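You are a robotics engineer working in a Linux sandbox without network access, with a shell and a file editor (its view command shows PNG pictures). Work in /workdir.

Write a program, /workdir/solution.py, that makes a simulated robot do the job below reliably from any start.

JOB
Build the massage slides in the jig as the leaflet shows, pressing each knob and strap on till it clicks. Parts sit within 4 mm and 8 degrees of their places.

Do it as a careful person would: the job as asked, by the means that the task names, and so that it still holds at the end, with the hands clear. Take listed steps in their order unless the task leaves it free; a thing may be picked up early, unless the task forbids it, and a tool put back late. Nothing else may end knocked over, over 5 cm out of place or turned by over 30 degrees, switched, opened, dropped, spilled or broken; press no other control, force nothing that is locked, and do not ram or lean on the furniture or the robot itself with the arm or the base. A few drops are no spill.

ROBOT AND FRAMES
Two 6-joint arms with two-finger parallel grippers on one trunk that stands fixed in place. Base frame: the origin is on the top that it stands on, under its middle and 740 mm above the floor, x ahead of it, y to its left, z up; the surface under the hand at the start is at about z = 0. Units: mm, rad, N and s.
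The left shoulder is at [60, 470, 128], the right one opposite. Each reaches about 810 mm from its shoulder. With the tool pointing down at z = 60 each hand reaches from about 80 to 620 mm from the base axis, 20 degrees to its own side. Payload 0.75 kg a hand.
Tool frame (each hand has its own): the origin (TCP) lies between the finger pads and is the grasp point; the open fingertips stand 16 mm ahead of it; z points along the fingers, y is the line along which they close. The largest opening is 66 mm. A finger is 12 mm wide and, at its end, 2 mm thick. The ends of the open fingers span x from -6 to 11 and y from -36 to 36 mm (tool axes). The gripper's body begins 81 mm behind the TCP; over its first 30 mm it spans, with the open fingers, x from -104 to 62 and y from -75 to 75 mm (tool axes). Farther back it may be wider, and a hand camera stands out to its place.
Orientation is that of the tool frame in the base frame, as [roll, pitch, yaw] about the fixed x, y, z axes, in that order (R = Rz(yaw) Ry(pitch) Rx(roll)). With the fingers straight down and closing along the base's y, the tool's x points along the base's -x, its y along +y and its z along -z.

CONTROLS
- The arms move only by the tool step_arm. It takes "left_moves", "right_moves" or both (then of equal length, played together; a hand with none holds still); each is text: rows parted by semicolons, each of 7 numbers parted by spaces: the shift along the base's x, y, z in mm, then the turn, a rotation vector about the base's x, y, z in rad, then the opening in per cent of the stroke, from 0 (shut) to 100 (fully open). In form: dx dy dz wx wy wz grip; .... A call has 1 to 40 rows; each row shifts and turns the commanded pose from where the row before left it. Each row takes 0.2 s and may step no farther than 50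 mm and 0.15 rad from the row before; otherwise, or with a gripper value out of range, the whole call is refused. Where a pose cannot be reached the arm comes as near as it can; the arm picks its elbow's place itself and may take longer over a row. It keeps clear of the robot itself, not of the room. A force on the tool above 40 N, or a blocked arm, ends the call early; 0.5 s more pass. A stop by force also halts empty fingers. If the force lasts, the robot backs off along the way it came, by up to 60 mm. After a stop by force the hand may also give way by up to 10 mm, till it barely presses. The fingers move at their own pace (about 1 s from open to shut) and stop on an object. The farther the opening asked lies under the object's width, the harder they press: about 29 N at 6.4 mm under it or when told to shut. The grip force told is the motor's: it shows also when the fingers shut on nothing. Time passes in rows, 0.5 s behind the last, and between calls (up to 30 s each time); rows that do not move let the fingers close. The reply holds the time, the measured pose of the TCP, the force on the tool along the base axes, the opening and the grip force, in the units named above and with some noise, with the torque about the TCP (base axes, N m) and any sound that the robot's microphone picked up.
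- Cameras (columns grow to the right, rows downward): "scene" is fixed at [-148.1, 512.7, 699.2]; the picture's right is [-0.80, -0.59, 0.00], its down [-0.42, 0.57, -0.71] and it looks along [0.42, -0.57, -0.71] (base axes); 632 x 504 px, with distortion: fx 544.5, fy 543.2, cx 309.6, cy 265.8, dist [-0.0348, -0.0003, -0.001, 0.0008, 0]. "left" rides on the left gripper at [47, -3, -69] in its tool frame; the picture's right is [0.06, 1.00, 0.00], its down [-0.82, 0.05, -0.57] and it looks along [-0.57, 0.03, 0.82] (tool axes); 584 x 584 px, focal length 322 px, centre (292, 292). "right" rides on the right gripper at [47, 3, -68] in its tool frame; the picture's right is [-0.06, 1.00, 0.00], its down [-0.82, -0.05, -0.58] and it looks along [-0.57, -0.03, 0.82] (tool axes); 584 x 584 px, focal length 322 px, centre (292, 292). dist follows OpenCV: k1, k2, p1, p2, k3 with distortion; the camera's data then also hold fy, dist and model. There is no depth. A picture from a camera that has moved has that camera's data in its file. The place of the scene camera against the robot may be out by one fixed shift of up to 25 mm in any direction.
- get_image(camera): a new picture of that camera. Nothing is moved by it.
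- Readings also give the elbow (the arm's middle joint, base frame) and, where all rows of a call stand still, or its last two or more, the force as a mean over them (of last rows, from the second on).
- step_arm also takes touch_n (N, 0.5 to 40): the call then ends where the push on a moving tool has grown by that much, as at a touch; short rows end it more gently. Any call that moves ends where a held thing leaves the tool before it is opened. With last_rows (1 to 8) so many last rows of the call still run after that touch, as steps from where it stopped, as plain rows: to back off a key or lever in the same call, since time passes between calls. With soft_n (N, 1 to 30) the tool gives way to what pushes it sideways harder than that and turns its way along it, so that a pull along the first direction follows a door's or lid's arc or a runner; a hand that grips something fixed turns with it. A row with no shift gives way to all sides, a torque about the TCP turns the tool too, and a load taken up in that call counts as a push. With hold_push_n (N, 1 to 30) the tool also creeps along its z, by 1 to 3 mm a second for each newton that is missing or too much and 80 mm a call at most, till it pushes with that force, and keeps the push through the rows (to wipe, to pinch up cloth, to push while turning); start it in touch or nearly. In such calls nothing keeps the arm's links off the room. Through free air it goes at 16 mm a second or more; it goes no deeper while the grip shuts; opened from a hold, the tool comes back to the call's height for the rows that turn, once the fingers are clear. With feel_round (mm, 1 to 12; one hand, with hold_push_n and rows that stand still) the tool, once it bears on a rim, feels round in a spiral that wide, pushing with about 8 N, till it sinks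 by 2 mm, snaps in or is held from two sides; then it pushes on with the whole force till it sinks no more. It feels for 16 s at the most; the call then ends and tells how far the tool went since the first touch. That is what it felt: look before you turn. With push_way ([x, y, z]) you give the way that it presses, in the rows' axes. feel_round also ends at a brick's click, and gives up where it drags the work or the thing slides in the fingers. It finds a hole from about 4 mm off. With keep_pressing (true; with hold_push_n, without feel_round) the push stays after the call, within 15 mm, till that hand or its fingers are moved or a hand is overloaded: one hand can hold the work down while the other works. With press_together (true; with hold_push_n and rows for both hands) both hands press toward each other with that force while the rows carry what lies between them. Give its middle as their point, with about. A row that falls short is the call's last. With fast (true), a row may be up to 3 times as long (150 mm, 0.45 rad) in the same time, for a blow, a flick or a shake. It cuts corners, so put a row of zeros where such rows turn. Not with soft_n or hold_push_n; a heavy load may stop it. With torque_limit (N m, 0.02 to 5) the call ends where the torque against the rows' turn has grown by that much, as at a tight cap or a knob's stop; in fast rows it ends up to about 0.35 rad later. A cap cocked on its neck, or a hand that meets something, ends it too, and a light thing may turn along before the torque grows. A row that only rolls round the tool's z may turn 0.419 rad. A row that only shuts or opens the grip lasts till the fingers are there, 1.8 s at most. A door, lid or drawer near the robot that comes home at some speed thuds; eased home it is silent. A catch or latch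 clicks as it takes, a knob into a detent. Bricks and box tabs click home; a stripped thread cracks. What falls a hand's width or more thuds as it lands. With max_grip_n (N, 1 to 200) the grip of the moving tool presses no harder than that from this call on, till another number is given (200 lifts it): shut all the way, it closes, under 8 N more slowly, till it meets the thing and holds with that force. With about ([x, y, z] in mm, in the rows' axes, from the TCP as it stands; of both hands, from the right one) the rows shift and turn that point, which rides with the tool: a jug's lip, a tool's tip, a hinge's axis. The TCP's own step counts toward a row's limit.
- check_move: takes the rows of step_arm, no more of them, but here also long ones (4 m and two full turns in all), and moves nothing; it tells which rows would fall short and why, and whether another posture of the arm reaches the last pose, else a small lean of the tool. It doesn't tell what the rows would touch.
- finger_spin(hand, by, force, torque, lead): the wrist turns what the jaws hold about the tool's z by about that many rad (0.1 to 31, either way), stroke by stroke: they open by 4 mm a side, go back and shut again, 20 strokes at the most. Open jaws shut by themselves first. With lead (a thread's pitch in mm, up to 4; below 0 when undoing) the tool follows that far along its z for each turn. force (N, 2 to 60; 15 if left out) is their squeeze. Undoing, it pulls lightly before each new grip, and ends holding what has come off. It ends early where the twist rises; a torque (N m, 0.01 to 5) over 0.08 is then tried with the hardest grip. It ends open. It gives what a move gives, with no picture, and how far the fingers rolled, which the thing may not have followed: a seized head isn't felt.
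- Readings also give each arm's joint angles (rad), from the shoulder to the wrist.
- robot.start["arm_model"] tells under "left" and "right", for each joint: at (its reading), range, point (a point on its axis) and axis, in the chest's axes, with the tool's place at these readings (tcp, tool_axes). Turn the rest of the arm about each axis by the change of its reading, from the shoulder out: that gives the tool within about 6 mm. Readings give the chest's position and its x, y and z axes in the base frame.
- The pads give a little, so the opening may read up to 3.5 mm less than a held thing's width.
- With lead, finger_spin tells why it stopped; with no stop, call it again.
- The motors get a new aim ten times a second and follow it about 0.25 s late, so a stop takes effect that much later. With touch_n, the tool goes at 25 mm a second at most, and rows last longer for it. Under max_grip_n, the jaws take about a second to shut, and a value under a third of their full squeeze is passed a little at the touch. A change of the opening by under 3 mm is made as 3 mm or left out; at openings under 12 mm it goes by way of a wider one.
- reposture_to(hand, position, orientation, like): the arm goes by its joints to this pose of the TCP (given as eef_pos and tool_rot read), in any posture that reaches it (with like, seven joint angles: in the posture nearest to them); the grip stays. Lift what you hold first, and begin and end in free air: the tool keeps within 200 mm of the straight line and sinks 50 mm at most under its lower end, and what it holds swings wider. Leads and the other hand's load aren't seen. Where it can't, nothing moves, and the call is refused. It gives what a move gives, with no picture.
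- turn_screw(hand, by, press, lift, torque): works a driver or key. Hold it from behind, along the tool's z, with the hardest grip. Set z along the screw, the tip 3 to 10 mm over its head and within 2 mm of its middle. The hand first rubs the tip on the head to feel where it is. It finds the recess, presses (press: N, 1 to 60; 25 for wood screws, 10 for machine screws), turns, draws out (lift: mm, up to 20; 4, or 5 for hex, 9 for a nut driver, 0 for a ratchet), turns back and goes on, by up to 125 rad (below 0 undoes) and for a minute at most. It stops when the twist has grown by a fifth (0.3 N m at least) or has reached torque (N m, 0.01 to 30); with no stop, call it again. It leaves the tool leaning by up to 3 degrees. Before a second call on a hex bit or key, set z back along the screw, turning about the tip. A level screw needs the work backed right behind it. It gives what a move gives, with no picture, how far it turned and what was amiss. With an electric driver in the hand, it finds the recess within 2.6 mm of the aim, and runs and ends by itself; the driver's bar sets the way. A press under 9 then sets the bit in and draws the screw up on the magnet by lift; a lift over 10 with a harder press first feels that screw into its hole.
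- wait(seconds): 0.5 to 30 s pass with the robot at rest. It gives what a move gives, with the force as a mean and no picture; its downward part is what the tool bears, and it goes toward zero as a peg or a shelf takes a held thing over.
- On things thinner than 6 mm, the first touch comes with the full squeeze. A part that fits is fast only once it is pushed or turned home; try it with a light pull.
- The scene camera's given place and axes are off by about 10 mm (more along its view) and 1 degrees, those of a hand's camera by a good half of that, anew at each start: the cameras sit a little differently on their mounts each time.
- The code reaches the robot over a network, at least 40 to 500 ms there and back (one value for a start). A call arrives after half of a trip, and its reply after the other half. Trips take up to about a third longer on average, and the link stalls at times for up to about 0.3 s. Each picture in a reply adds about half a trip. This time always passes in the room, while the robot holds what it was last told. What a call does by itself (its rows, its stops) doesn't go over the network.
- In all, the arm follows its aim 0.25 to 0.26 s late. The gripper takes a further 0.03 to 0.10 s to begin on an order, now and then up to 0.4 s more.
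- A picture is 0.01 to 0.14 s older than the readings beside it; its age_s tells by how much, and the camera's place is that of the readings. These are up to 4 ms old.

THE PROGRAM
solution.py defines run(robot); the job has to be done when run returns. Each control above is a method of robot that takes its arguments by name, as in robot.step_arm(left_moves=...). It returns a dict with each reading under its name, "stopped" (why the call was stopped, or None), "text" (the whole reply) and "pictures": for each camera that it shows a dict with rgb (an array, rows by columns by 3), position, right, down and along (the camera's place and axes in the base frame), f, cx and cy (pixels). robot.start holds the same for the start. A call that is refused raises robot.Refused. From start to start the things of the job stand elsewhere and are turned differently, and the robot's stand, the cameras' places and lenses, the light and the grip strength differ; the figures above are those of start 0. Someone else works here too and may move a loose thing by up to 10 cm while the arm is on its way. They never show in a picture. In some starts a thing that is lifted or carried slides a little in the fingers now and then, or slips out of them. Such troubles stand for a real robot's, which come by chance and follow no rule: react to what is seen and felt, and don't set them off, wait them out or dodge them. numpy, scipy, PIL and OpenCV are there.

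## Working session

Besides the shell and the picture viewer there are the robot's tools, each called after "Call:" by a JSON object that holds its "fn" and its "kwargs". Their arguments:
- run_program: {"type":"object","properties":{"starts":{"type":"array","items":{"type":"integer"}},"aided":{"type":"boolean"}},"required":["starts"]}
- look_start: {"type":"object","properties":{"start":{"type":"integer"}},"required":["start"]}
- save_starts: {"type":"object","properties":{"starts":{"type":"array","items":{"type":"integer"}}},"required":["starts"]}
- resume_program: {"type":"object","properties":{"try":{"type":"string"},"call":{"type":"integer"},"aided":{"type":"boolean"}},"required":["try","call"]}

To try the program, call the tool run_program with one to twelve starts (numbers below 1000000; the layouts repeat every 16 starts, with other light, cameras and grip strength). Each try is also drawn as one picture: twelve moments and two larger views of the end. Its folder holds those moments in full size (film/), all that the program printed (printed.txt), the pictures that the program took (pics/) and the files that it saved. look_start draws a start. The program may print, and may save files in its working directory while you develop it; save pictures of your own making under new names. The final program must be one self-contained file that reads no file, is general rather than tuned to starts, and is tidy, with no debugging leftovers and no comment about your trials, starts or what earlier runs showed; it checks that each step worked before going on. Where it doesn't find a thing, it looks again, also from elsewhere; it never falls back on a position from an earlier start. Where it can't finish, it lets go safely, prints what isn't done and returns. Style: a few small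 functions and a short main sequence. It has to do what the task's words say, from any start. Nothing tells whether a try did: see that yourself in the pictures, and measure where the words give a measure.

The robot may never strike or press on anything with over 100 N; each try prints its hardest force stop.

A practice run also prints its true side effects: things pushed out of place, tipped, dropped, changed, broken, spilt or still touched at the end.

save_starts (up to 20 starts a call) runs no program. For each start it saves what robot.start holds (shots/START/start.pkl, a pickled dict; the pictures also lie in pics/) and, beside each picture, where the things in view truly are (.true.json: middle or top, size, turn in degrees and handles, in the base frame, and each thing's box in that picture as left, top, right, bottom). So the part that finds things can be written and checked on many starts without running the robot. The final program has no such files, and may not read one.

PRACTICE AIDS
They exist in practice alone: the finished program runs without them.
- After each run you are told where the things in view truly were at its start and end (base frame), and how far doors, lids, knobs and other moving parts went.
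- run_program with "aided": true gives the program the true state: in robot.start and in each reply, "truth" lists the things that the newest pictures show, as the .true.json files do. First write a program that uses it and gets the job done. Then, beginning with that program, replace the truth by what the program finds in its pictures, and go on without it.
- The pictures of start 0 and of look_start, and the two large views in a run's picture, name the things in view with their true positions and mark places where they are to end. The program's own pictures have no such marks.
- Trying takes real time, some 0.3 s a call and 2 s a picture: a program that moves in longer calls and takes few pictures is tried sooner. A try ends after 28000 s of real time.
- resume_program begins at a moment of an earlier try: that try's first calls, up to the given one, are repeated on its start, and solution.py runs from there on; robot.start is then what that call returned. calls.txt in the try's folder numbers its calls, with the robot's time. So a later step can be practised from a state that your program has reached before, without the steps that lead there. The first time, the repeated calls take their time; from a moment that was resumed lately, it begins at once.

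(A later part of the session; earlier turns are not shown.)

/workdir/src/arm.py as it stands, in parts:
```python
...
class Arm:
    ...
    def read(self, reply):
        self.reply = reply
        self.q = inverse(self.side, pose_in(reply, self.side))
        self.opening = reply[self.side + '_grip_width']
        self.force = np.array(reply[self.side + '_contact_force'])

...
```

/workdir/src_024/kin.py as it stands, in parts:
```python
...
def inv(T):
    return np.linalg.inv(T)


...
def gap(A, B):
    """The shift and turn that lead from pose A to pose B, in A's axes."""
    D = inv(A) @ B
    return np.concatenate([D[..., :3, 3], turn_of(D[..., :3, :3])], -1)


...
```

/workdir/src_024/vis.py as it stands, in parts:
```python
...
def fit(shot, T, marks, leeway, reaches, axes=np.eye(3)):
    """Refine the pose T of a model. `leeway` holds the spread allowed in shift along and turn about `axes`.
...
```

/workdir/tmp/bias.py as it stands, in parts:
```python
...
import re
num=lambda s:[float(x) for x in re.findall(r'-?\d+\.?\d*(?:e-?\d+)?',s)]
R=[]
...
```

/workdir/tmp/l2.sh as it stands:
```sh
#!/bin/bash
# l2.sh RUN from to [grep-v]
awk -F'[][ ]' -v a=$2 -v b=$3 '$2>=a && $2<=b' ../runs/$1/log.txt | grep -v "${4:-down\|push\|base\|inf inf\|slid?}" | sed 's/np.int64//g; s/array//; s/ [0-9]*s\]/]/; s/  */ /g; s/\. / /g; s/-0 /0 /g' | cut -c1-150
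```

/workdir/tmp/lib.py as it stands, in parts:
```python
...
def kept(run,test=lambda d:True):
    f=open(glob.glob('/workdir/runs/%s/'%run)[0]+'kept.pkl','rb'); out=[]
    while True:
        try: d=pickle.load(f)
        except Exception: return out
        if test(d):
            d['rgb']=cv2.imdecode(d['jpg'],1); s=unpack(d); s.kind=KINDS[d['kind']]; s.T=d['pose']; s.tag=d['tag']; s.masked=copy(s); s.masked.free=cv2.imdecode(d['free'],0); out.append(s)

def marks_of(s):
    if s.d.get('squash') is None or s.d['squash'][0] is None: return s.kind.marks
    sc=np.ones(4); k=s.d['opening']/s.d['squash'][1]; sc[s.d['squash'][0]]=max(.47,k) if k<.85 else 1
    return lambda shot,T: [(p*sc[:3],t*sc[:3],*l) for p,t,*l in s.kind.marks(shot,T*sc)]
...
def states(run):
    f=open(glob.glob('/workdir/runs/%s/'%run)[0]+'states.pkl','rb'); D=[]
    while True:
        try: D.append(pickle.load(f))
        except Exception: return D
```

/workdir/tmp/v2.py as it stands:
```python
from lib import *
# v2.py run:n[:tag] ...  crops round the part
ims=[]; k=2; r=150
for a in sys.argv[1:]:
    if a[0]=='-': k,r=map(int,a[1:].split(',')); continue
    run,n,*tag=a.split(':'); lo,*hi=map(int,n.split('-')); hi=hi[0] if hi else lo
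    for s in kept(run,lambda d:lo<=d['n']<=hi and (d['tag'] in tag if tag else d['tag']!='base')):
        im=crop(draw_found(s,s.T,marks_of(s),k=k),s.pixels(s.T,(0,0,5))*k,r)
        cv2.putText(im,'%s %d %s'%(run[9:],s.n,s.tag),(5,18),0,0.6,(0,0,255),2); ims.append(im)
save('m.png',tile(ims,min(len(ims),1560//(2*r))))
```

View /workdir/tmp/m.png

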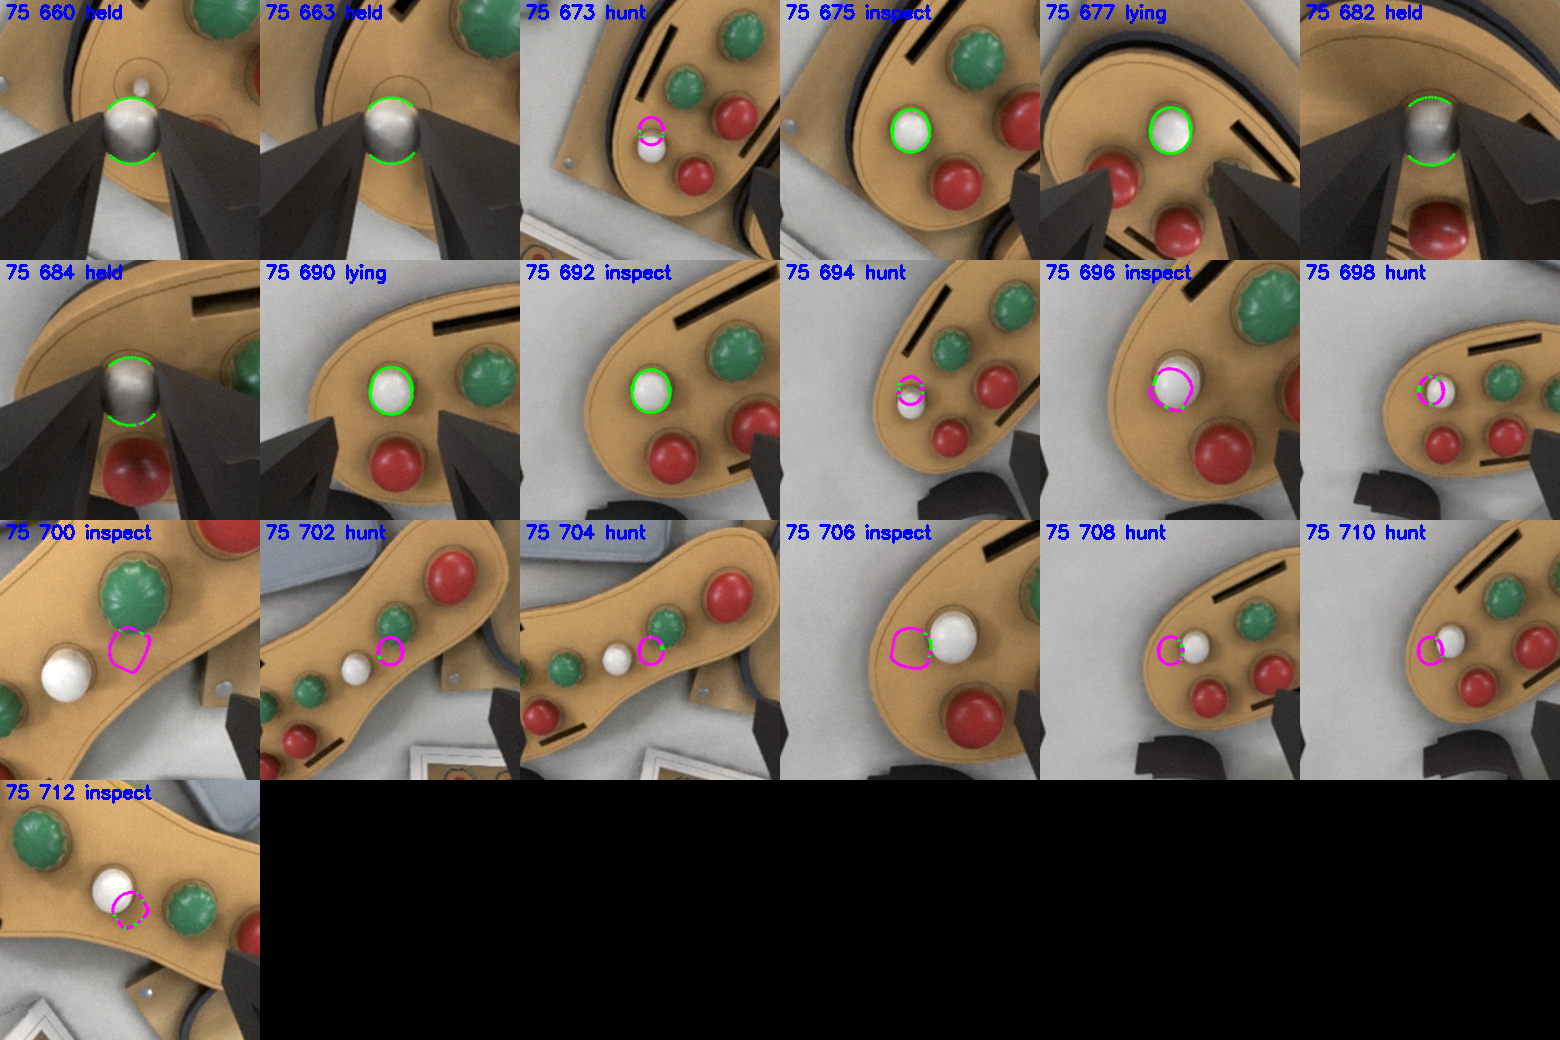

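```bash
cd /workdir/tmp; ./l2.sh 025_start66 630 690 "push\|inf inf\|slid?\|hunt\|down" | head -40; echo; ./l2.sh 025_start66 205 266 "push\|inf inf\|slid?\|hunt\|down\|base" | head -50
```

```text
[631] held 1.0 [0 0.05 0.01 0 0 0 ] [ 2.68 0.07 20.65] open 18.2
[631] base 0.94 196 [-0.14 -0.54 -0.17 0 0 0 ]
[633] held 0.95 [-0.03 -0.05 -0.01 0 0 0 ] [ 2.74 0.07 20.65] open 18.2
[633] base 0.97 172 [ 0.16 0.1 0.19 0 0 0 ]
[633] DROP [363.4, -85.6, 58.5] 18.2
[636] said: ['heard: snap']
[643] found green knob [363.39 -71.74 37.29] up 1.0 1.0 45 truth (([-1.39, -6.26, 1.71]), 0)
[645] found green knob [363.41 -71.51 37.3 ] up 1.0 1.0 45 truth (([-1.41, -6.49, 1.7 ]), 0)
[645] plan green knob 128 cost 0.35 5.53 grip ((1), (0)) to 32 [ 70 -664.83 0 ] 0.0
[647] lying green knob 1.0 48 [-0.22 -0.08 0 0 0 0 ] truth (([-1.19, -6.41, 1.71]), 0)
[650] gripped 18.2 [ 3.7 3.5 10.3] [ 0.14 -0.43 0.58 0 0 0 ]
[652] held 0.86 [ 0.03 0.55 0.23 0 0 0 ] [ 1.32 -0.13 19.09] open 18.2
[653] DROP [257.9, -652.3, 76.6] 18.2
[656] TROUBLE the right arm was stopped
[663] found green knob [ 277.17 -658.34 9.85] up 0.0 0.85 68 truth (([-20.17, -0.66, 20.15]), 0)
[665] found green knob [ 276.03 -658.77 7.3 ] up 1.0 0.76 34 truth (([-19.03, -0.23, 22.7 ]), 0)
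[665] plan green knob 2 cost 0.5 0.4 grip ((1), (0)) to 1 [363.37 -71.83 30.15] -89.78
[668] lying green knob 0.45 22 [ 4.06 3.19 0 0 0 0 ] truth (([-23.06, -3.46, 22.69]), 0)
[668] TROUBLE the green knob is not where it was
[670] found green knob [ 277.91 -544.81 7.3 ] up 1.0 0.94 29 truth (([-16.91, -12.19, 22.7 ]), 0)
[670] plan green knob 2 cost 0.17 0.39 grip ((1), (0)) to 1 [363.37 -71.83 30.15] -89.78
[672] lying green knob 0.58 28 [-5.3 -0.81 0 0 0 0 ] truth (([-11.61, -11.41, 22.7 ]), 0)
[675] said: ['stopped in row 3 (right hand): the force on the tool passed its limit at 40 N (the readings are from after the stop); the commanded pose
[675] TROUBLE the right arm was stopped
[675] plan green knob 2 cost 0.56 1.1 grip ((1), (0)) to 1 [363.37 -71.83 30.15] -89.78
[680] lying green knob 0.52 27 [ 6.31 -0.35 0 0 0 0 ] truth (([-17.92, -10.01, 22.69]), 0)
[680] TROUBLE the green knob is not where it was
[682] found green knob [ 263.57 -625.53 9.85] up 0.0 0.78 47 truth (([-12.57, 2.53, 20.15]), 0)
[684] found green knob [ 274.39 -666.09 9.85] up 0.0 0.65 52 truth (([-17.39, 7.09, 20.15]), 0)
[684] TROUBLE the green knob is not where it was
[686] found green knob [ 275.99 -654.6 9.85] up -0.0 0.8 64 truth (([-18.99, -4.4 , 20.15]), 0)
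[686] plan green knob 702 cost 2.41 7.36 grip ((1), (4)) to 87 [ 110 -664.83 0 ] 0.0
[689] lying green knob 0.27 13 [ 0.01 -1.73 3.69 -0.01 0 0 ] truth (([-22.96, -5.25, 20.15]), 0)
[689] TROUBLE the green knob is not where it was

[205] held 0.74 [-0.38 0.23 0.13 -0.01 0.01 0.02] [-39.67 0.17 28.49] open 44.4
[210] held 0.75 [ 0.18 -0.65 -0.35 -0.01 0 0 ] [-38.93 -0.02 28.49] open 44.4
[215] held 0.79 [ 0.03 -0.13 -0.07 0 0 0 ] [-38.79 -0.05 28.5 ] open 44.4
[224] lying left sole 0.84 411 [ 1.11 1.27 0.73 0.01 0 -0.01] truth (([-3.83, -3.61, 3.97]), 0)
[224] seated 0.89 94 [ 0.26 1.11 -0.61 0 0 -0.02]
[224] DONE 1 left sole
[224] plan red knob 2 cost 0.04 0.03 grip ((1), (0)) to 1 [ 231.37 -201.75 30.06] -89.29
[230] lying red knob 1.0 45 [ 0.16 -0.52 0.01 0 0 0.01] truth (([-6.92, -4.23, -0.17]), 0)
[232] said: ['stopped in row 3 (right hand): the force on the tool passed its limit at 40 N (the readings are from after the stop); the commanded pose
[232] TROUBLE the right arm was stopped
[232] plan red knob 2 cost 0.19 0.08 grip ((1), (0)) to 1 [ 231.37 -201.75 30.06] -89.29
[237] lying red knob 1.0 49 [ 3.96 2.53 0.01 0 0 0.01] truth (([-6.83, -4.85, -0.18]), 0)
[240] said: ['stopped in row 3 (right hand): the force on the tool passed its limit at 41 N (the readings are from after the stop); the commanded pose
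[240] TROUBLE the right arm was stopped
[240] plan red knob 2 cost 0.28 0.28 grip ((1), (0)) to 1 [ 231.37 -201.75 30.06] -89.29
[245] lying red knob 1.0 49 [ 3.95 1.69 0.02 0 0 -0.02] truth (([-6.73, -4.66, -0.2 ]), 0)
[248] bears [-6.2 -3.5 38.9] [ 5.05 1.28 9.4 -0.01 0.03 0.01]
[250] gripped 0.0 [-0.8 -0.8 -4.9] [ -6.33 -0.83 -14.13 0.01 -0.04 -0.01]
[250] TROUBLE the fingers shut beside the red knob
[257] found red knob [ 271.26 -379.96 12.15] up 1.0 1.0 45 truth (([-6.26, -5.04, -0.15]), 0)
[257] plan red knob 2 cost 0.36 0.4 grip ((1), (0)) to 1 [ 231.37 -201.75 30.06] -89.29
[259] lying red knob 1.0 45 [ 0.54 -0.24 0 0 0 0 ] truth (([-6.8 , -4.79, -0.15]), 0)
[263] bears [-3.1 -3.3 35.8] [ 4.54 -1.94 9.6 0.01 0.02 0 ]
[265] gripped 0.0 [-1.1 -1.6 10.7] [ -6.12 1.88 -12.02 -0.01 -0.03 0 ]
[265] TROUBLE the fingers shut beside the red knob
```

```bash
cd /workdir/tmp; ./l2.sh 025_start65 640 760 "inf inf\|hunt" | head -90
```

```text
[641] held 1.0 [-0.02 0.02 0 0 0 0 ] [ 2.61 -0.02 18.33] open 14.5
[641] base 0.95 164 [-0.5 0.03 0.41 0 0 0 ]
[645] held 1.0 [ 0.07 -0.01 0 0 0 0 ] [ 2.56 0.03 18.33] open 14.5
[645] base 0.97 136 [ 0.19 -0.22 -0.18 0 0 0 ]
[646] down 9.5 [-0.05 0.06 9.56] [ 8.8 -13.7 1 ]
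[647] down 7.5 [-0.24 -0.2 8.24] [ 0.2 -2.1 -1.3]
[648] down 5.0 [-0.54 0.01 8.53] [ 1.5 -4.2 -0.2]
[649] down 2.5 [ 0.49 -1.3 8.82] [ 5.8 -8.4 0.9]
[650] down 0.0 [0.31 0.08 1.91] [ 7.9 -12.6 2.7]
[651] push [0.29 0.14 1.94] [ 4.9 -6.5 2.2]
[652] push [0.2 0.38 1.81] [ 5.7 -9 6.2]
[653] push [0.28 0.69 1.81] [0.5 0.6 5.6]
[654] push [0.2 0.78 1.6 ] [ 8.2 -10.4 13.2]
[655] push [0.08 0.79 1.51] [ 6.2 -6.9 15 ]
[656] said: ['heard: snap']
[656] push [0.34 0.56 0.56] [-2.4 5.8 13.5]
[659] DONE 17 white knob
[659] plan strap 702 cost 2.47 6.5 grip ((1), (46)) to 328 [ 270 -492.77 13 ] 90.0
[664] lying strap 0.93 139 [-0.09 -0.17 -2.74 -0.01 -0.01 0 ] truth None
[668] gripped 3.8 [ 6.7 2 -0.1] [-0.54 -0.25 -0.84 0 0.01 0 ]
[670] slid? 0.8 0.98
[670] held 0.98 [ 0.82 -2.11 3.72 -0.25 0.06 0.01] [ 12.85 -37.36 25.41] open 3.8
[673] slid? 0.98 0.98
[673] held 0.98 [ 0.02 0.13 -0.09 0.01 0 0 ] [ 12.69 -37.37 25.41] open 3.8
[674] down 20 [-0.54 2.39 20.09] [1 0.1 1.5]
[675] down 14 [-0.13 0.3 13.81] [1.3 1.5 2.1]
[676] down 10 [ 0.08 -0.05 9.9 ] [-0.7 -1.1 3.3]
[677] down 6 [-0.02 -0.05 9.5 ] [ 0.9 0.6 14.9]
[681] lying strap 0.28 44 [-4.17 9.72 -1.21 0 0 0.03] truth None
[681] TROUBLE the strap is not where it was
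[683] found strap [ 287.15 -487.7 34.99] up 1.0 1.0 164 truth None
[683] plan strap 2 cost 0.88 1.04 grip ((1), (0)) to 1 [ 358.8 -108.81 31.18] -90.23
[685] lying strap 0.99 159 [-0.04 0.11 -0.43 0 -0.02 0 ] truth None
[688] gripped 23.3 [-2.1 -0.6 5.1] [ 1.27 0.2 0.76 0 0 0 ]
[690] held 1.0 [0.45 0.86 0.53 0.02 0.02 0 ] [ 0.8 0.9 59.39] open 23.3
[694] held 0.73 [ 0.13 0.87 -0.01 0.01 0 0 ] [ 0.67 1.76 59.39] open 49.8
[694] base 0.98 135 [ 0.24 1.02 0.4 0 0 0 ]
[698] slid? 0.68 0.75
[698] held 0.68 [ 0.11 0.23 0 0.01 0 0 ] [ 0.56 2 59.39] open 49.8
[698] base 0.97 125 [ 0.26 0.14 -0.16 0 0 0 ]
[699] down 15.5 [ 0.68 0.25 16.44] [-1.5 -2.1 0.9]
[700] down 13.5 [ 1.12 0.61 14.53] [1.2 0.6 1.7]
[701] down 11.0 [ 0.73 -0.1 10.73] [0.9 0.9 1.6]
[702] down 8.5 [ 0.4 -0.31 9.95] [-2.7 -3.4 2.2]
[703] down 6.0 [ 0.53 -0.3 9.63] [ 0.9 -0.7 14.3]
[704] push [ 0.6 -0.21 9.57] [-2.6 -2.8 12.4]
[705] push [ 0.6 -0.15 9.47] [ 0.5 0.9 20.3]
[706] push [ 0.71 -0.05 9.17] [-0.8 0 23.8]
[707] push [-1.29 -0.21 7.92] [-1.5 -0.5 22.3]
[708] push [-9.72 -0.43 -0.43] [-9.1 -4.8 17.8]
[709] push [-15.91 -1.15 -6.12] [-10.8 -6.6 20 ]
[710] push [-15.92 -1.25 -6.52] [-10.3 -5.8 22.1]
[711] push [-16.44 -1.3 -6.89] [-7.7 -1.8 27.6]
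[711] TROUBLE the strap did not click
[714] said: ['heard: thud']
[716] down 20 [-0.31 0.64 20.82] [0.8 0.1 2.6]
[717] down 15 [-0.23 0.18 15.85] [0.3 0.8 3.1]
[718] down 10 [ 0.27 -0.47 9.46] [-0.3 -0.1 2.6]
[719] down 6 [ 0.54 -0.18 5.96] [ 0.1 -1.2 3.3]
[720] down 3 [ 0.65 -0.33 2.8 ] [ 1.2 -0.8 2.5]
[721] down 0 [-0.37 -0.51 0.12] [-0.1 0.4 2.3]
[724] plan strap 2 cost 0.89 0.75 grip ((1), (0)) to 1 [ 359.96 -109.3 31.16] -90.2
[728] lying strap 0.92 210 [-16.69 45.34 13.5 1.57 0.12 0.09] truth None
[728] TROUBLE the strap has been moved
[728] plan strap 702 cost 1.15 7.99 grip ((1), (52)) to 590 [ 470 -492.77 13 ] 0.0
[730] lying strap 0.99 168 [ 0.37 0.36 0.93 0 -0.01 0.01] truth None
[733] gripped 4.2 [2.8 1 5.5] [ 0.09 0.59 -0.67 0 0 0 ]
[735] slid? 1.0 1.0
[735] held 1.0 [ 0.24 1.24 1.5 0 0.06 -0.03] [ -3.72 -37.54 24.38] open 4.2
[737] slid? 1.0 1.0
[737] held 1.0 [ 0.02 -0.03 0.03 0 0 0 ] [ -3.76 -37.52 24.38] open 4.2
[738] down 20 [ 1.36 0.56 21.11] [-1.1 0.4 2 ]
[739] down 14 [-1.25 -0.39 12.68] [ 0 -0.4 0.9]
[740] down 10 [-0.06 -0.36 9.03] [-7.2 -2.9 1.7]
[741] down 6 [ 0.83 -0.2 7.46] [1.2 0.4 2.4]
[742] down 3 [-0.21 -0.67 2.9 ] [0.5 1.5 3.4]
[743] down 0 [-0.35 -0.23 2.46] [-9.4 -3.2 6 ]
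[744] down -3 [ 0.05 -0.38 2.4 ] [-8.1 -1.7 8.7]
[748] lying strap 0.99 179 [ 0.4 0.83 -0.56 0 0 -0.01] truth None
[748] plan strap 2 cost 0.29 0.78 grip ((1), (0)) to 1 [ 359.96 -109.3 31.16] -90.2
[750] lying strap 0.93 150 [-0.62 0.17 -0.91 0 -0.01 0 ] truth None
[753] gripped 22.3 [0.6 0.2 4.1] [ 0.36 -0.9 1.99 0 0 0 ]
[755] held 0.93 [ 0.13 -0.36 1.3 -0.01 0.01 0 ] [ 1.87 0.24 59.07] open 22.3
[757] held 0.81 [ 0.32 -0.13 0 0 0 0 ] [ 1.55 0.11 59.07] open 22.3
[757] base 0.33 68 [-7.22 2.62 -2.22 0.01 0 -0.02]
[757] TROUBLE the right sole is not seen under the strap
```

```bash
cd /workdir/tmp; grep -h "calibrat" ../runs/025_start66/log.txt | cut -c1-220; python3 - <<'EOF'
from lib import *
for r in sorted(glob.glob('../runs/02[345]_*')):
    D=states(r.split('/')[-1])
    if not D: continue
    print(r[8:],*['%s %s'%(a['side'][0],np.round(gap(a['stated_mount'],a['mount'])*(1,1,1,57,57,57),1)) for a in D[0]['arms']])
EOF
python3 v2.py -1,190 025_start66:230-300:lying:held
```

```text
[33 94s]   calibration 10 1.56 0.36
[44 178s]   calibration 15 1.54 0.43
[44 178s] calibrated right jig 5 10 [ 324.64 -146.99] [-0.    0.05  0.06  2.04 -2.65  0.66] [-0.18 -0.07  0.79] [0.05 0.45 0.05]
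[53 191s]   calibration 17 1.55 0.42
[53 191s] calibrated right right sole 3 12 [ 324.63 -146.94] [-0.    0.08  0.1   2.04 -2.67  0.65] [-0.24 -0.09  0.95] [0.04 0.45 0.05]
[65 210s]   calibration 20 1.55 0.42
[65 211s] calibrated left jig 5 4 [ 322.59 -145.28] [-0.22  0.13  0.01  1.12  0.03  1.79] [-0.44 -0.02  0.22] [-0.06  0.1   0.11]
[74 225s]   calibration 22 1.55 0.4
[74 226s] calibrated left left sole 3 6 [ 322.9  -145.52] [-0.19  0.17  0.05  1.11 -0.04  1.86] [-0.51 -0.01  0.5 ] [-0.06  0.12  0.12]
023_start32 l [ 0.5  1.8 -8.5 -0.1  0.1  0. ] r [-1.9  0.2  0.4 -0.  -0.4 -0.2]
023_start34 l [-2.1 -4.3  3.3  0.1  0.5 -0.3] r [  4.5   0.9 -14.1   0.1  -0.1  -0. ]
023_start35 l [-1.2  6.1  2.8 -0.1  0.1  0.2] r [-0.8  6.6  5.2 -0.2 -0.2  0.3]
023_start37 l [-1.1  2.6 -0.  -0.2  0.1  0.1] r [ 5.1 -2.4 -5.   0.  -0.1  0.2]
023_start38 l [ 0.9 -2.5  3.9 -0.2  0.2 -0.3] r [-0.8  4.4 -6.5  0.1 -0.3 -0.4]
023_start39 l [  0.5   4.5 -12.5  -0.3   0.2   0.4] r [-1.3 -1.  -0.9 -0.3 -0.3  0.3]
023_start41 l [-3.2  5.6  4.  -0.4 -0.3  0. ] r [ 2.6  2.3 -7.3 -0.3 -0.3  0.1]
023_start42 l [-0.9  1.1  9.9 -0.2  0.2 -0.4] r [ 1.9  2.3 -1.1  0.1 -0.3  0.1]
023_start44 l [ 4.8  0.3  1.5 -0.3  0.3 -0.5] r [-2.8  0.9 -7.9  0.1 -0.3  0. ]
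023_start45 l [-0.7  5.2 17.7 -0.4  0.1 -0.1] r [ 0.   0.9  0.8 -0.1 -0.4 -0.2]
023_start46 l [ 4.2  6.7 -7.2 -0.3  0.1  0. ] r [ 6.5  3.9 -8.6 -0.1 -0.2  0.4]
023_start47 l [-1.   4.2  1.  -0.2 -0.3  0.1] r [ 3.7 -4.5  5.6 -0.5 -0.2 -0.1]
024_start48 l [ 0.7 -7.8 -6.2 -0.   0.1 -0.6] r [-2.9  1.3 -6.  -0.1 -0.5 -0.4]
024_start49 l [-4.1  0.8  4.5 -0.1  0.3  0.4] r [-2.5  1.2  4.7  0.2 -0.2 -0.3]
024_start50 l [ 3.4 -4.1  0.9 -0.3  0.4 -0. ] r [ 0.4  6.2  7.3  0.  -0.  -0.1]
024_start51 l [-4.9  3.6 -6.7 -0.2  0.1 -0.2] r [-1.6  3.2 -5.6 -0.1 -0.3  0.6]
024_start53 l [-6.7 -5.9 -5.8  0.1  0.2  0.4] r [-1.4  4.4  8.   0.2 -0.3  0.1]
024_start54 l [ 3.5  2.9 -4.5 -0.   0.1 -0.1] r [1.4 2.6 5.3 0.2 0.2 0.4]
024_start55 l [-4.7 -4.4 -0.1  0.  -0.   0.2] r [-3.8  4.5 -5.9 -0.1  0.1 -0.4]
024_start57 l [-0.6 -8.5 -1.3 -0.3  0.  -0.4] r [ -2.4  -4.3 -16.7  -0.1  -0.5  -0.2]
024_start59 l [-5.6  2.7 -0.4 -0.3 -0.3 -0.3] r [ 1.5  1.8  4.9 -0.1 -0.1 -0.1]
024_start60 l [ 5.3  1.4  4.2 -0.   0.1 -0.6] r [ 1.5 -1.4 -6.5  0.2 -0.4  0.1]
024_start61 l [-5.4  5.5 -1.2 -0.1 -0.1 -0. ] r [-4.4  3.1 -2.  -0.1 -0.  -0.2]
024_start62 l [-6.5  1.8 -4.8 -0.1 -0.6 -0.3] r [-3.6  2.7  0.1 -0.5 -0.3  0.4]
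025_start64 l [ 0.3 -4.   5.9  0.  -0.   0. ] r [-5.  -1.1  4.5 -0.1 -0.1 -0.1]
025_start65 l [ 2.1 -0.4 -2.6 -0.3  0.3  0.1] r [ 3.  -3.  -6.8  0.3 -0.3 -0.2]
025_start66 l [-0.3  5.7  0.6  0.1 -0.   0.3] r [ 0.6  3.2 -8.3  0.3 -0.3 -0.5]
025_start67 l [ 0.2  2.3  2.6 -0.2  0.1 -0.1] r [  1.4   0.8 -16.8  -0.1  -0.3   0.3]
025_start69 l [  1.    2.5 -11.4  -0.2  -0.1   0.1] r [ 0.4  2.9  9.8 -0.  -0.3  0.2]
025_start70 l [-3.8 -2.4 -3.7  0.2  0.2 -0.1] r [-1.   1.1  0.1 -0.2 -0.2  0. ]
025_start71 l [ 5.5  4.9 -4.2 -0.4  0.2 -0.5] r [-5.1 -4.   4.4 -0.   0.  -0.1]
025_start73 l [-4.9  2.9 -7.2 -0.   0.  -0.2] r [-4.8  2.1 -0.9  0.  -0.4 -0.2]
025_start75 l [-5.   0.4 -6.9  0.   0.2 -0.1] r [ 2.1  0.8  2.6 -0.1 -0.4 -0.3]
025_start76 l [ 1.   2.  -0.6  0.1  0.1  0.8] r [-3.7  5.2  1.1 -0.2  0.1  0.6]
025_start77 l [ 3.  -2.9 -2.1 -0.1  0.3 -0.1] r [-3.4  2.7 -6.3 -0.3 -0.1 -0.1]
025_start78 l [-4.5 -2.2 -5.9 -0.2  0.4  0.1] r [-5.5  1.7  3.5 -0.4 -0.3  0.4]
```

View /workdir/tmp/m.png

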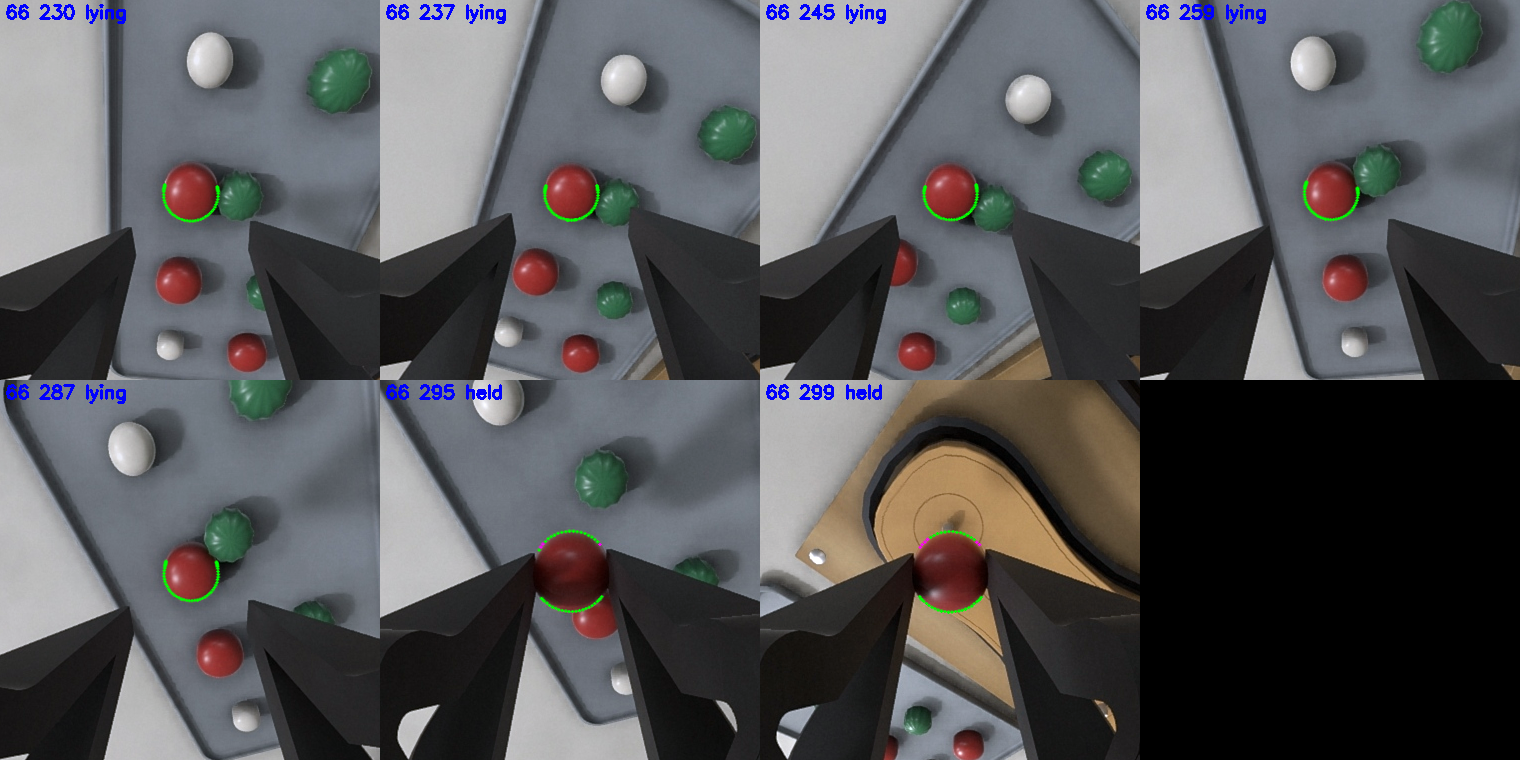

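```bash
cd /workdir/tmp; python3 v2.py -1,250 025_start65:685-700:lying:held:base 025_start65:755-757:held
```

```text
(no output)
```

View /workdir/tmp/m.png

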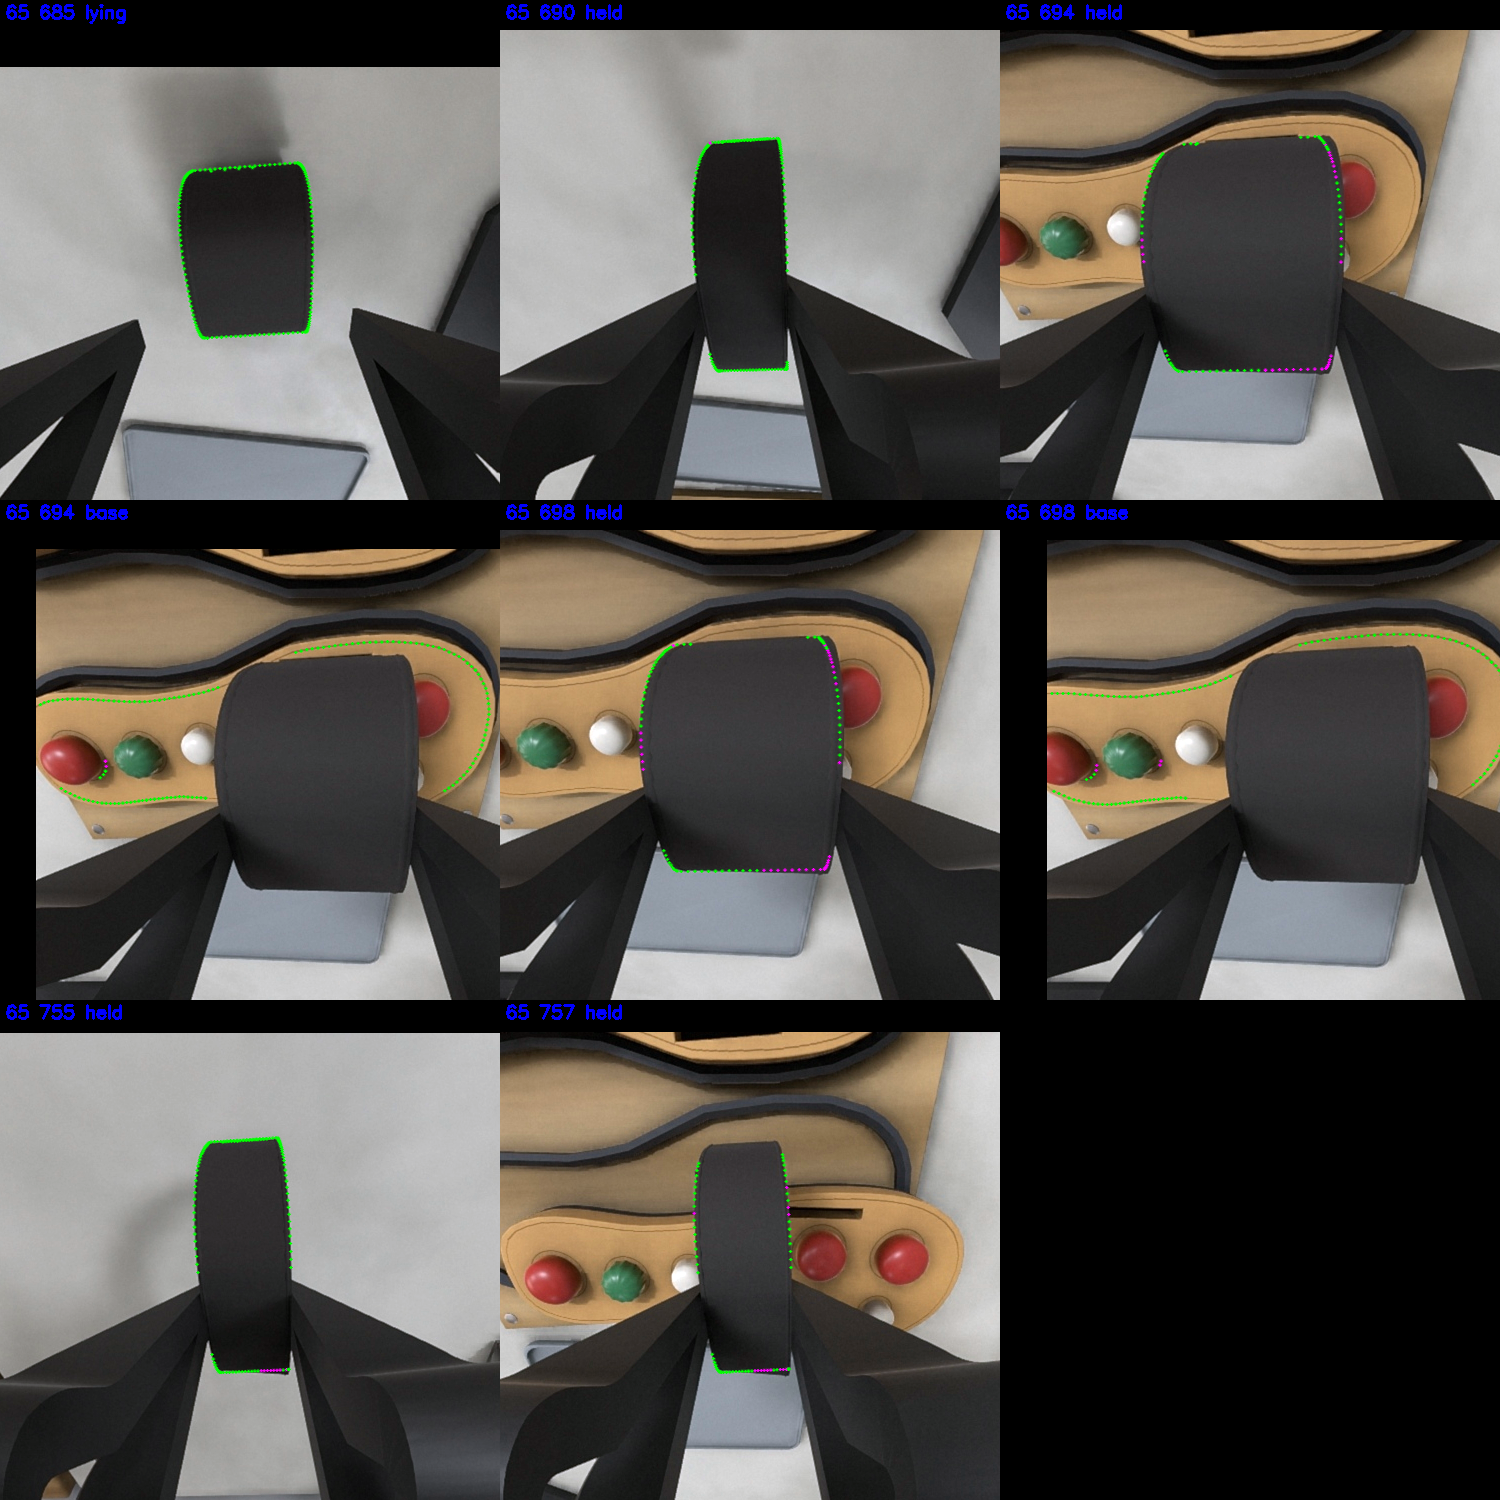

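```bash
cd /workdir/tmp; cat > t15.py <<'EOF'
from lib import *
import re
for r in sorted(glob.glob('../runs/02[345]_*')):
    run=r.split('/')[-1]
    L=open(r+'/log.txt').read().split('\n')
    S=kept(run,lambda d:d['tag']=='held' and d['kind']=='strap' and d['squash'][0] is not None)
    for i,s in enumerate(S):
        nxt=[l for l in L if l.startswith('[%d '%(s.n+1))]
        if not any('down 15.5' in l for l in nxt): continue
        after=[]
        for l in L:
            m=re.match(r'\[(\d+) ',l)
            if m and int(m[1])>s.n:
                if not ('down' in l or 'push' in l or 'said' in l): break
                after.append(l)
        hs=[float(re.findall(r'-?\d+\.?\d*',l.split('[')[2])[2]) for l in after if 'said' not in l and l.count('[')>2]
        fs=[float(re.findall(r'-?\d+\.?\d*',l.split('[')[3])[2]) for l in after if 'said' not in l and l.count('[')>2]
        stuck=max([f for h,f in zip(hs,fs) if h>6],default=0)
        m=marks_of(s); R=s.tool[:3,:3]
        f0=fit(s.masked,s.T,m,(.01,)*3+(1e-4,)*3,(2,),R)
        f1=fit(s.masked,s.T,m,(3,3,3,.06,.06,.06),(8,6,5,4,3,3,2,2),R)
        g=gap(s.T,f1.pose); sd=np.sqrt(np.diag(inv(f1.weight)))
        print(run[2:].replace('_start','/'),s.n,'o%d'%s.d['opening'],'%.2f>%.2f'%(f0.share,f1.share),g[:3].round(1),np.degrees(g[3:]).round(1),'sd',np.degrees(sd[3:]).round(1),'F%.0f'%stuck,'snap' if any('snap' in l for l in after) else 'NO')
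EOF
python3 t15.py | sed 's/  */ /g; s/\[ /[/g'
```

```text
3/32 698 o50 0.96>0.97 [0.6 0. -0.1] [0.1 -2. -0.1] sd [0.4 0.6 0.2] F4 snap
3/32 785 o50 1.00>1.00 [0.1 0. 0.3] [0.1 -1. -0. ] sd [0.4 0.6 0.2] F14 snap
3/34 684 o50 0.67>1.00 [0.1 -0.4 1.1] [-0.1 -2.3 -0. ] sd [0.4 0.8 0.3] F17 snap
3/34 750 o50 0.71>1.00 [-0.2 -0.2 1.2] [0.2 -2.1 0.1] sd [0.4 0.8 0.3] F15 NO
3/34 757 o50 0.72>1.00 [0.1 -0.5 1.2] [-0.1 -3. -0. ] sd [0.4 0.7 0.3] F12 NO
3/34 767 o50 0.70>1.00 [0. -0.5 1.2] [-0. -2.8 -0. ] sd [0.4 0.7 0.3] F3 snap
3/35 658 o50 0.95>0.99 [-0.5 -0. -0.3] [0.1 2.4 -0.2] sd [0.6 1.2 0.4] F16 snap
3/35 722 o50 1.00>1.00 [-0.2 0.1 -0. ] [0.1 0.6 -0. ] sd [0.4 1.1 0.2] F0 snap
3/37 567 o49 0.95>0.95 [-0.1 0.1 0.2] [0.3 0.6 0.1] sd [0.3 0.7 0.3] F10 snap
3/37 651 o50 0.97>1.00 [0.5 -0.5 0.3] [-0.4 -2.1 -0.4] sd [0.4 0.6 0.3] F5 snap
3/39 646 o50 0.91>0.94 [-0. 0.1 0.5] [0.4 0.4 0.4] sd [0.4 0.7 0.3] F13 NO
3/39 653 o50 0.92>0.95 [-0.1 0.2 0.5] [0.6 0.2 0.5] sd [0.4 0.7 0.3] F1 snap
3/39 739 o50 0.99>0.91 [0.1 -0.3 0.4] [-0.2 0.6 0.3] sd [0.4 0.6 0.3] F13 snap
3/41 622 o50 0.92>0.96 [0. 0.1 0.8] [0.3 -1.2 0.2] sd [0.4 0.8 0.4] F4 snap
3/41 687 o50 0.86>1.00 [0.1 -0. 0.6] [-0.4 0.5 0.5] sd [0.4 0.6 0.2] F3 snap
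3/42 643 o50 0.97>1.00 [0. -0.2 0.4] [-0.1 0.4 0.2] sd [0.5 0.5 0.3] F14 snap
3/42 702 o50 0.86>1.00 [0. -0.4 0.5] [0. 1. 0.2] sd [0.4 0.6 0.3] F11 snap
3/45 682 o50 0.72>0.97 [0.1 -0.4 0.6] [0. 1. 0.2] sd [0.5 0.8 0.4] F5 snap
3/45 744 o50 0.97>1.00 [0. 0.3 0.6] [0.7 -0.6 -0.1] sd [0.4 0.7 0.3] F3 snap
3/46 641 o49 0.79>1.00 [-1.1 2.4 1.4] [3. 2.1 0.5] sd [0.5 0.9 0.3] F21 snap
3/46 726 o50 1.00>1.00 [0.1 0.1 0.5] [0.3 -0.8 -0.1] sd [0.3 0.6 0.2] F4 snap
3/47 654 o50 0.95>0.95 [0.1 -0.3 0.4] [-0.3 0.4 0.3] sd [0.4 0.8 0.4] F17 NO
3/47 661 o50 0.80>0.95 [-0.5 -0.4 0.5] [-0.1 2.2 0.6] sd [0.5 0.7 0.4] F15 NO
3/47 668 o50 0.82>0.95 [-0.6 -0.5 0.6] [-0. 2.4 1.1] sd [0.4 0.6 0.3] F12 NO
3/47 679 o50 0.72>0.94 [-1.3 -0.2 0.6] [0.5 3.4 1.3] sd [0.5 0.6 0.3] F7 snap
3/47 739 o50 0.98>0.98 [-0.1 -0.1 0.3] [-0.1 0.1 0.1] sd [0.6 0.5 0.3] F10 snap
4/51 1001 o50 1.00>1.00 [0.4 -0.2 0.3] [-0.4 -1.3 0. ] sd [0.5 1.2 0.4] F4 snap
4/51 1063 o50 1.00>1.00 [0. 0.2 0.3] [0.2 -0.5 0.2] sd [0.5 0.8 0.4] F11 snap
4/53 588 o51 0.96>0.99 [-0.1 0.2 0.4] [0.1 0.3 0.2] sd [0.5 0.7 0.3] F7 snap
4/54 774 o50 0.97>0.95 [0.1 0. 0.5] [-0.2 -0.4 0.2] sd [0.4 0.6 0.2] F5 snap
4/55 1028 o50 0.91>0.95 [-0.1 0.2 0.7] [0.5 0.8 0.3] sd [0.4 0.6 0.3] F4 snap
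4/55 1107 o50 0.94>1.00 [-0.1 0.1 0.6] [0.5 0.8 0.2] sd [0.4 0.6 0.2] F14 snap
4/59 693 o49 0.97>0.98 [-0.2 0.1 0. ] [0.1 0.6 -0.2] sd [0.4 0.6 0.3] F13 snap
4/59 750 o51 0.94>0.95 [0.3 0.1 0.2] [-0. -1.2 0.2] sd [0.3 0.9 0.4] F4 snap
4/62 1255 o50 0.95>0.96 [0.2 -0.2 0.6] [-0. -1. -0.2] sd [0.5 0.6 0.3] F4 snap
4/62 1335 o50 0.76>0.99 [0.1 -0.4 0.6] [-0.1 1.2 0.1] sd [0.4 0.6 0.3] F5 snap
5/64 1032 o50 0.97>0.97 [0.1 -0.1 -0. ] [-0.1 -0.3 -0.1] sd [0.4 0.7 0.3] F3 snap
5/64 1163 o50 0.94>0.96 [0.1 0. -0.2] [0.1 -0.3 0. ] sd [0.5 0.9 0.4] F6 snap
5/65 698 o49 0.68>0.92 [-0.3 3. 2.2] [3. -3.1 0. ] sd [0.3 0.7 0.3] F24 NO
5/67 1208 o50 0.93>1.00 [0.2 -0.2 0.8] [0.1 -2.1 -0. ] sd [0.4 0.8 0.3] F15 NO
5/67 1215 o50 0.96>0.99 [0.2 -0.1 0.7] [0.2 -2. -0. ] sd [0.4 0.7 0.3] F10 NO
5/67 1223 o50 0.93>0.98 [0.4 -0.2 0.8] [0.2 -2. -0.4] sd [0.4 0.9 0.3] F12 snap
5/67 1303 o51 0.92>1.00 [-0.3 -0. 0.6] [0.2 1.2 0.4] sd [0.3 0.8 0.3] F3 snap
5/69 828 o50 0.90>1.00 [0. -0.3 0.3] [-0.2 -0.5 -0.2] sd [0.5 1.5 0.4] F3 snap
5/69 913 o50 0.97>0.99 [0.2 0. -0. ] [0. -0.8 0. ] sd [0.5 0.9 0.3] F4 snap
5/70 1030 o50 0.90>0.93 [0.1 -0.2 0.5] [-0.5 -0.7 0.2] sd [0.5 0.8 0.4] F8 snap
5/70 1091 o51 0.93>0.93 [-0.2 0.4 -0.1] [-0.1 0.8 -1.1] sd [0.3 1.4 1.1] F12 snap
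5/71 721 o51 1.00>1.00 [0. -0.1 0.4] [-0.2 -0.5 0. ] sd [0.3 0.6 0.2] F3 snap
5/71 887 o51 0.89>1.00 [-1.3 0. -0.2] [-0. 3.7 0.1] sd [0.4 0.6 0.2] F1 snap
5/73 717 o50 0.91>0.97 [0.1 0.1 0.4] [-0. -1.1 -0. ] sd [0.4 0.8 0.3] F6 snap
5/73 792 o50 0.98>1.00 [0.2 0.1 0.6] [-0.2 -0.3 0.3] sd [0.4 0.7 0.3] F4 snap
5/76 788 o50 1.00>1.00 [0.1 -0.1 0.2] [-0.1 -0.4 -0. ] sd [0.5 0.7 0.3] F4 snap
5/76 850 o50 0.84>1.00 [0.1 -0.4 0.5] [-0.2 0.6 0.3] sd [0.5 0.6 0.3] F3 snap
5/77 779 o50 0.91>0.96 [0.1 -0.3 0.7] [-0.8 -0.6 0.4] sd [0.4 0.6 0.3] F16 NO
5/77 786 o50 0.76>0.95 [0.8 0.1 1. ] [-0.6 -2.1 1.2] sd [0.4 0.6 0.3] F9 snap
5/77 850 o50 0.96>0.99 [0.6 0.2 0.4] [0. -2.6 0.4] sd [0.3 0.8 0.3] F4 snap
5/78 844 o50 0.83>1.00 [0.1 0.4 0.6] [0. 0.9 -0.2] sd [0.4 0.6 0.3] F8 snap
5/78 1009 o49 0.79>0.85 [-0.3 -1.5 0.1] [-2.3 -1.8 0.6] sd [0.4 1. 0.3] F16 NO
5/78 1016 o49 0.76>0.79 [-0. -0.6 -0. ] [-0.9 -1. -0. ] sd [0.4 1. 0.4] F13 NO
5/78 1022 o49 0.69>0.83 [-1. -2.6 -0.3] [-3.6 -1.1 -0.2] sd [0.5 0.8 0.4] F16 NO
5/78 1027 o49 0.68>0.84 [-1.3 -2.4 -0. ] [-3.1 -0.1 -0.2] sd [0.4 1. 0.3] F1 NO
5/78 1129 o51 0.99>1.00 [-0.3 -0.1 0.4] [-0. 2.1 0.5] sd [0.3 0.7 0.3] F3 snap
```

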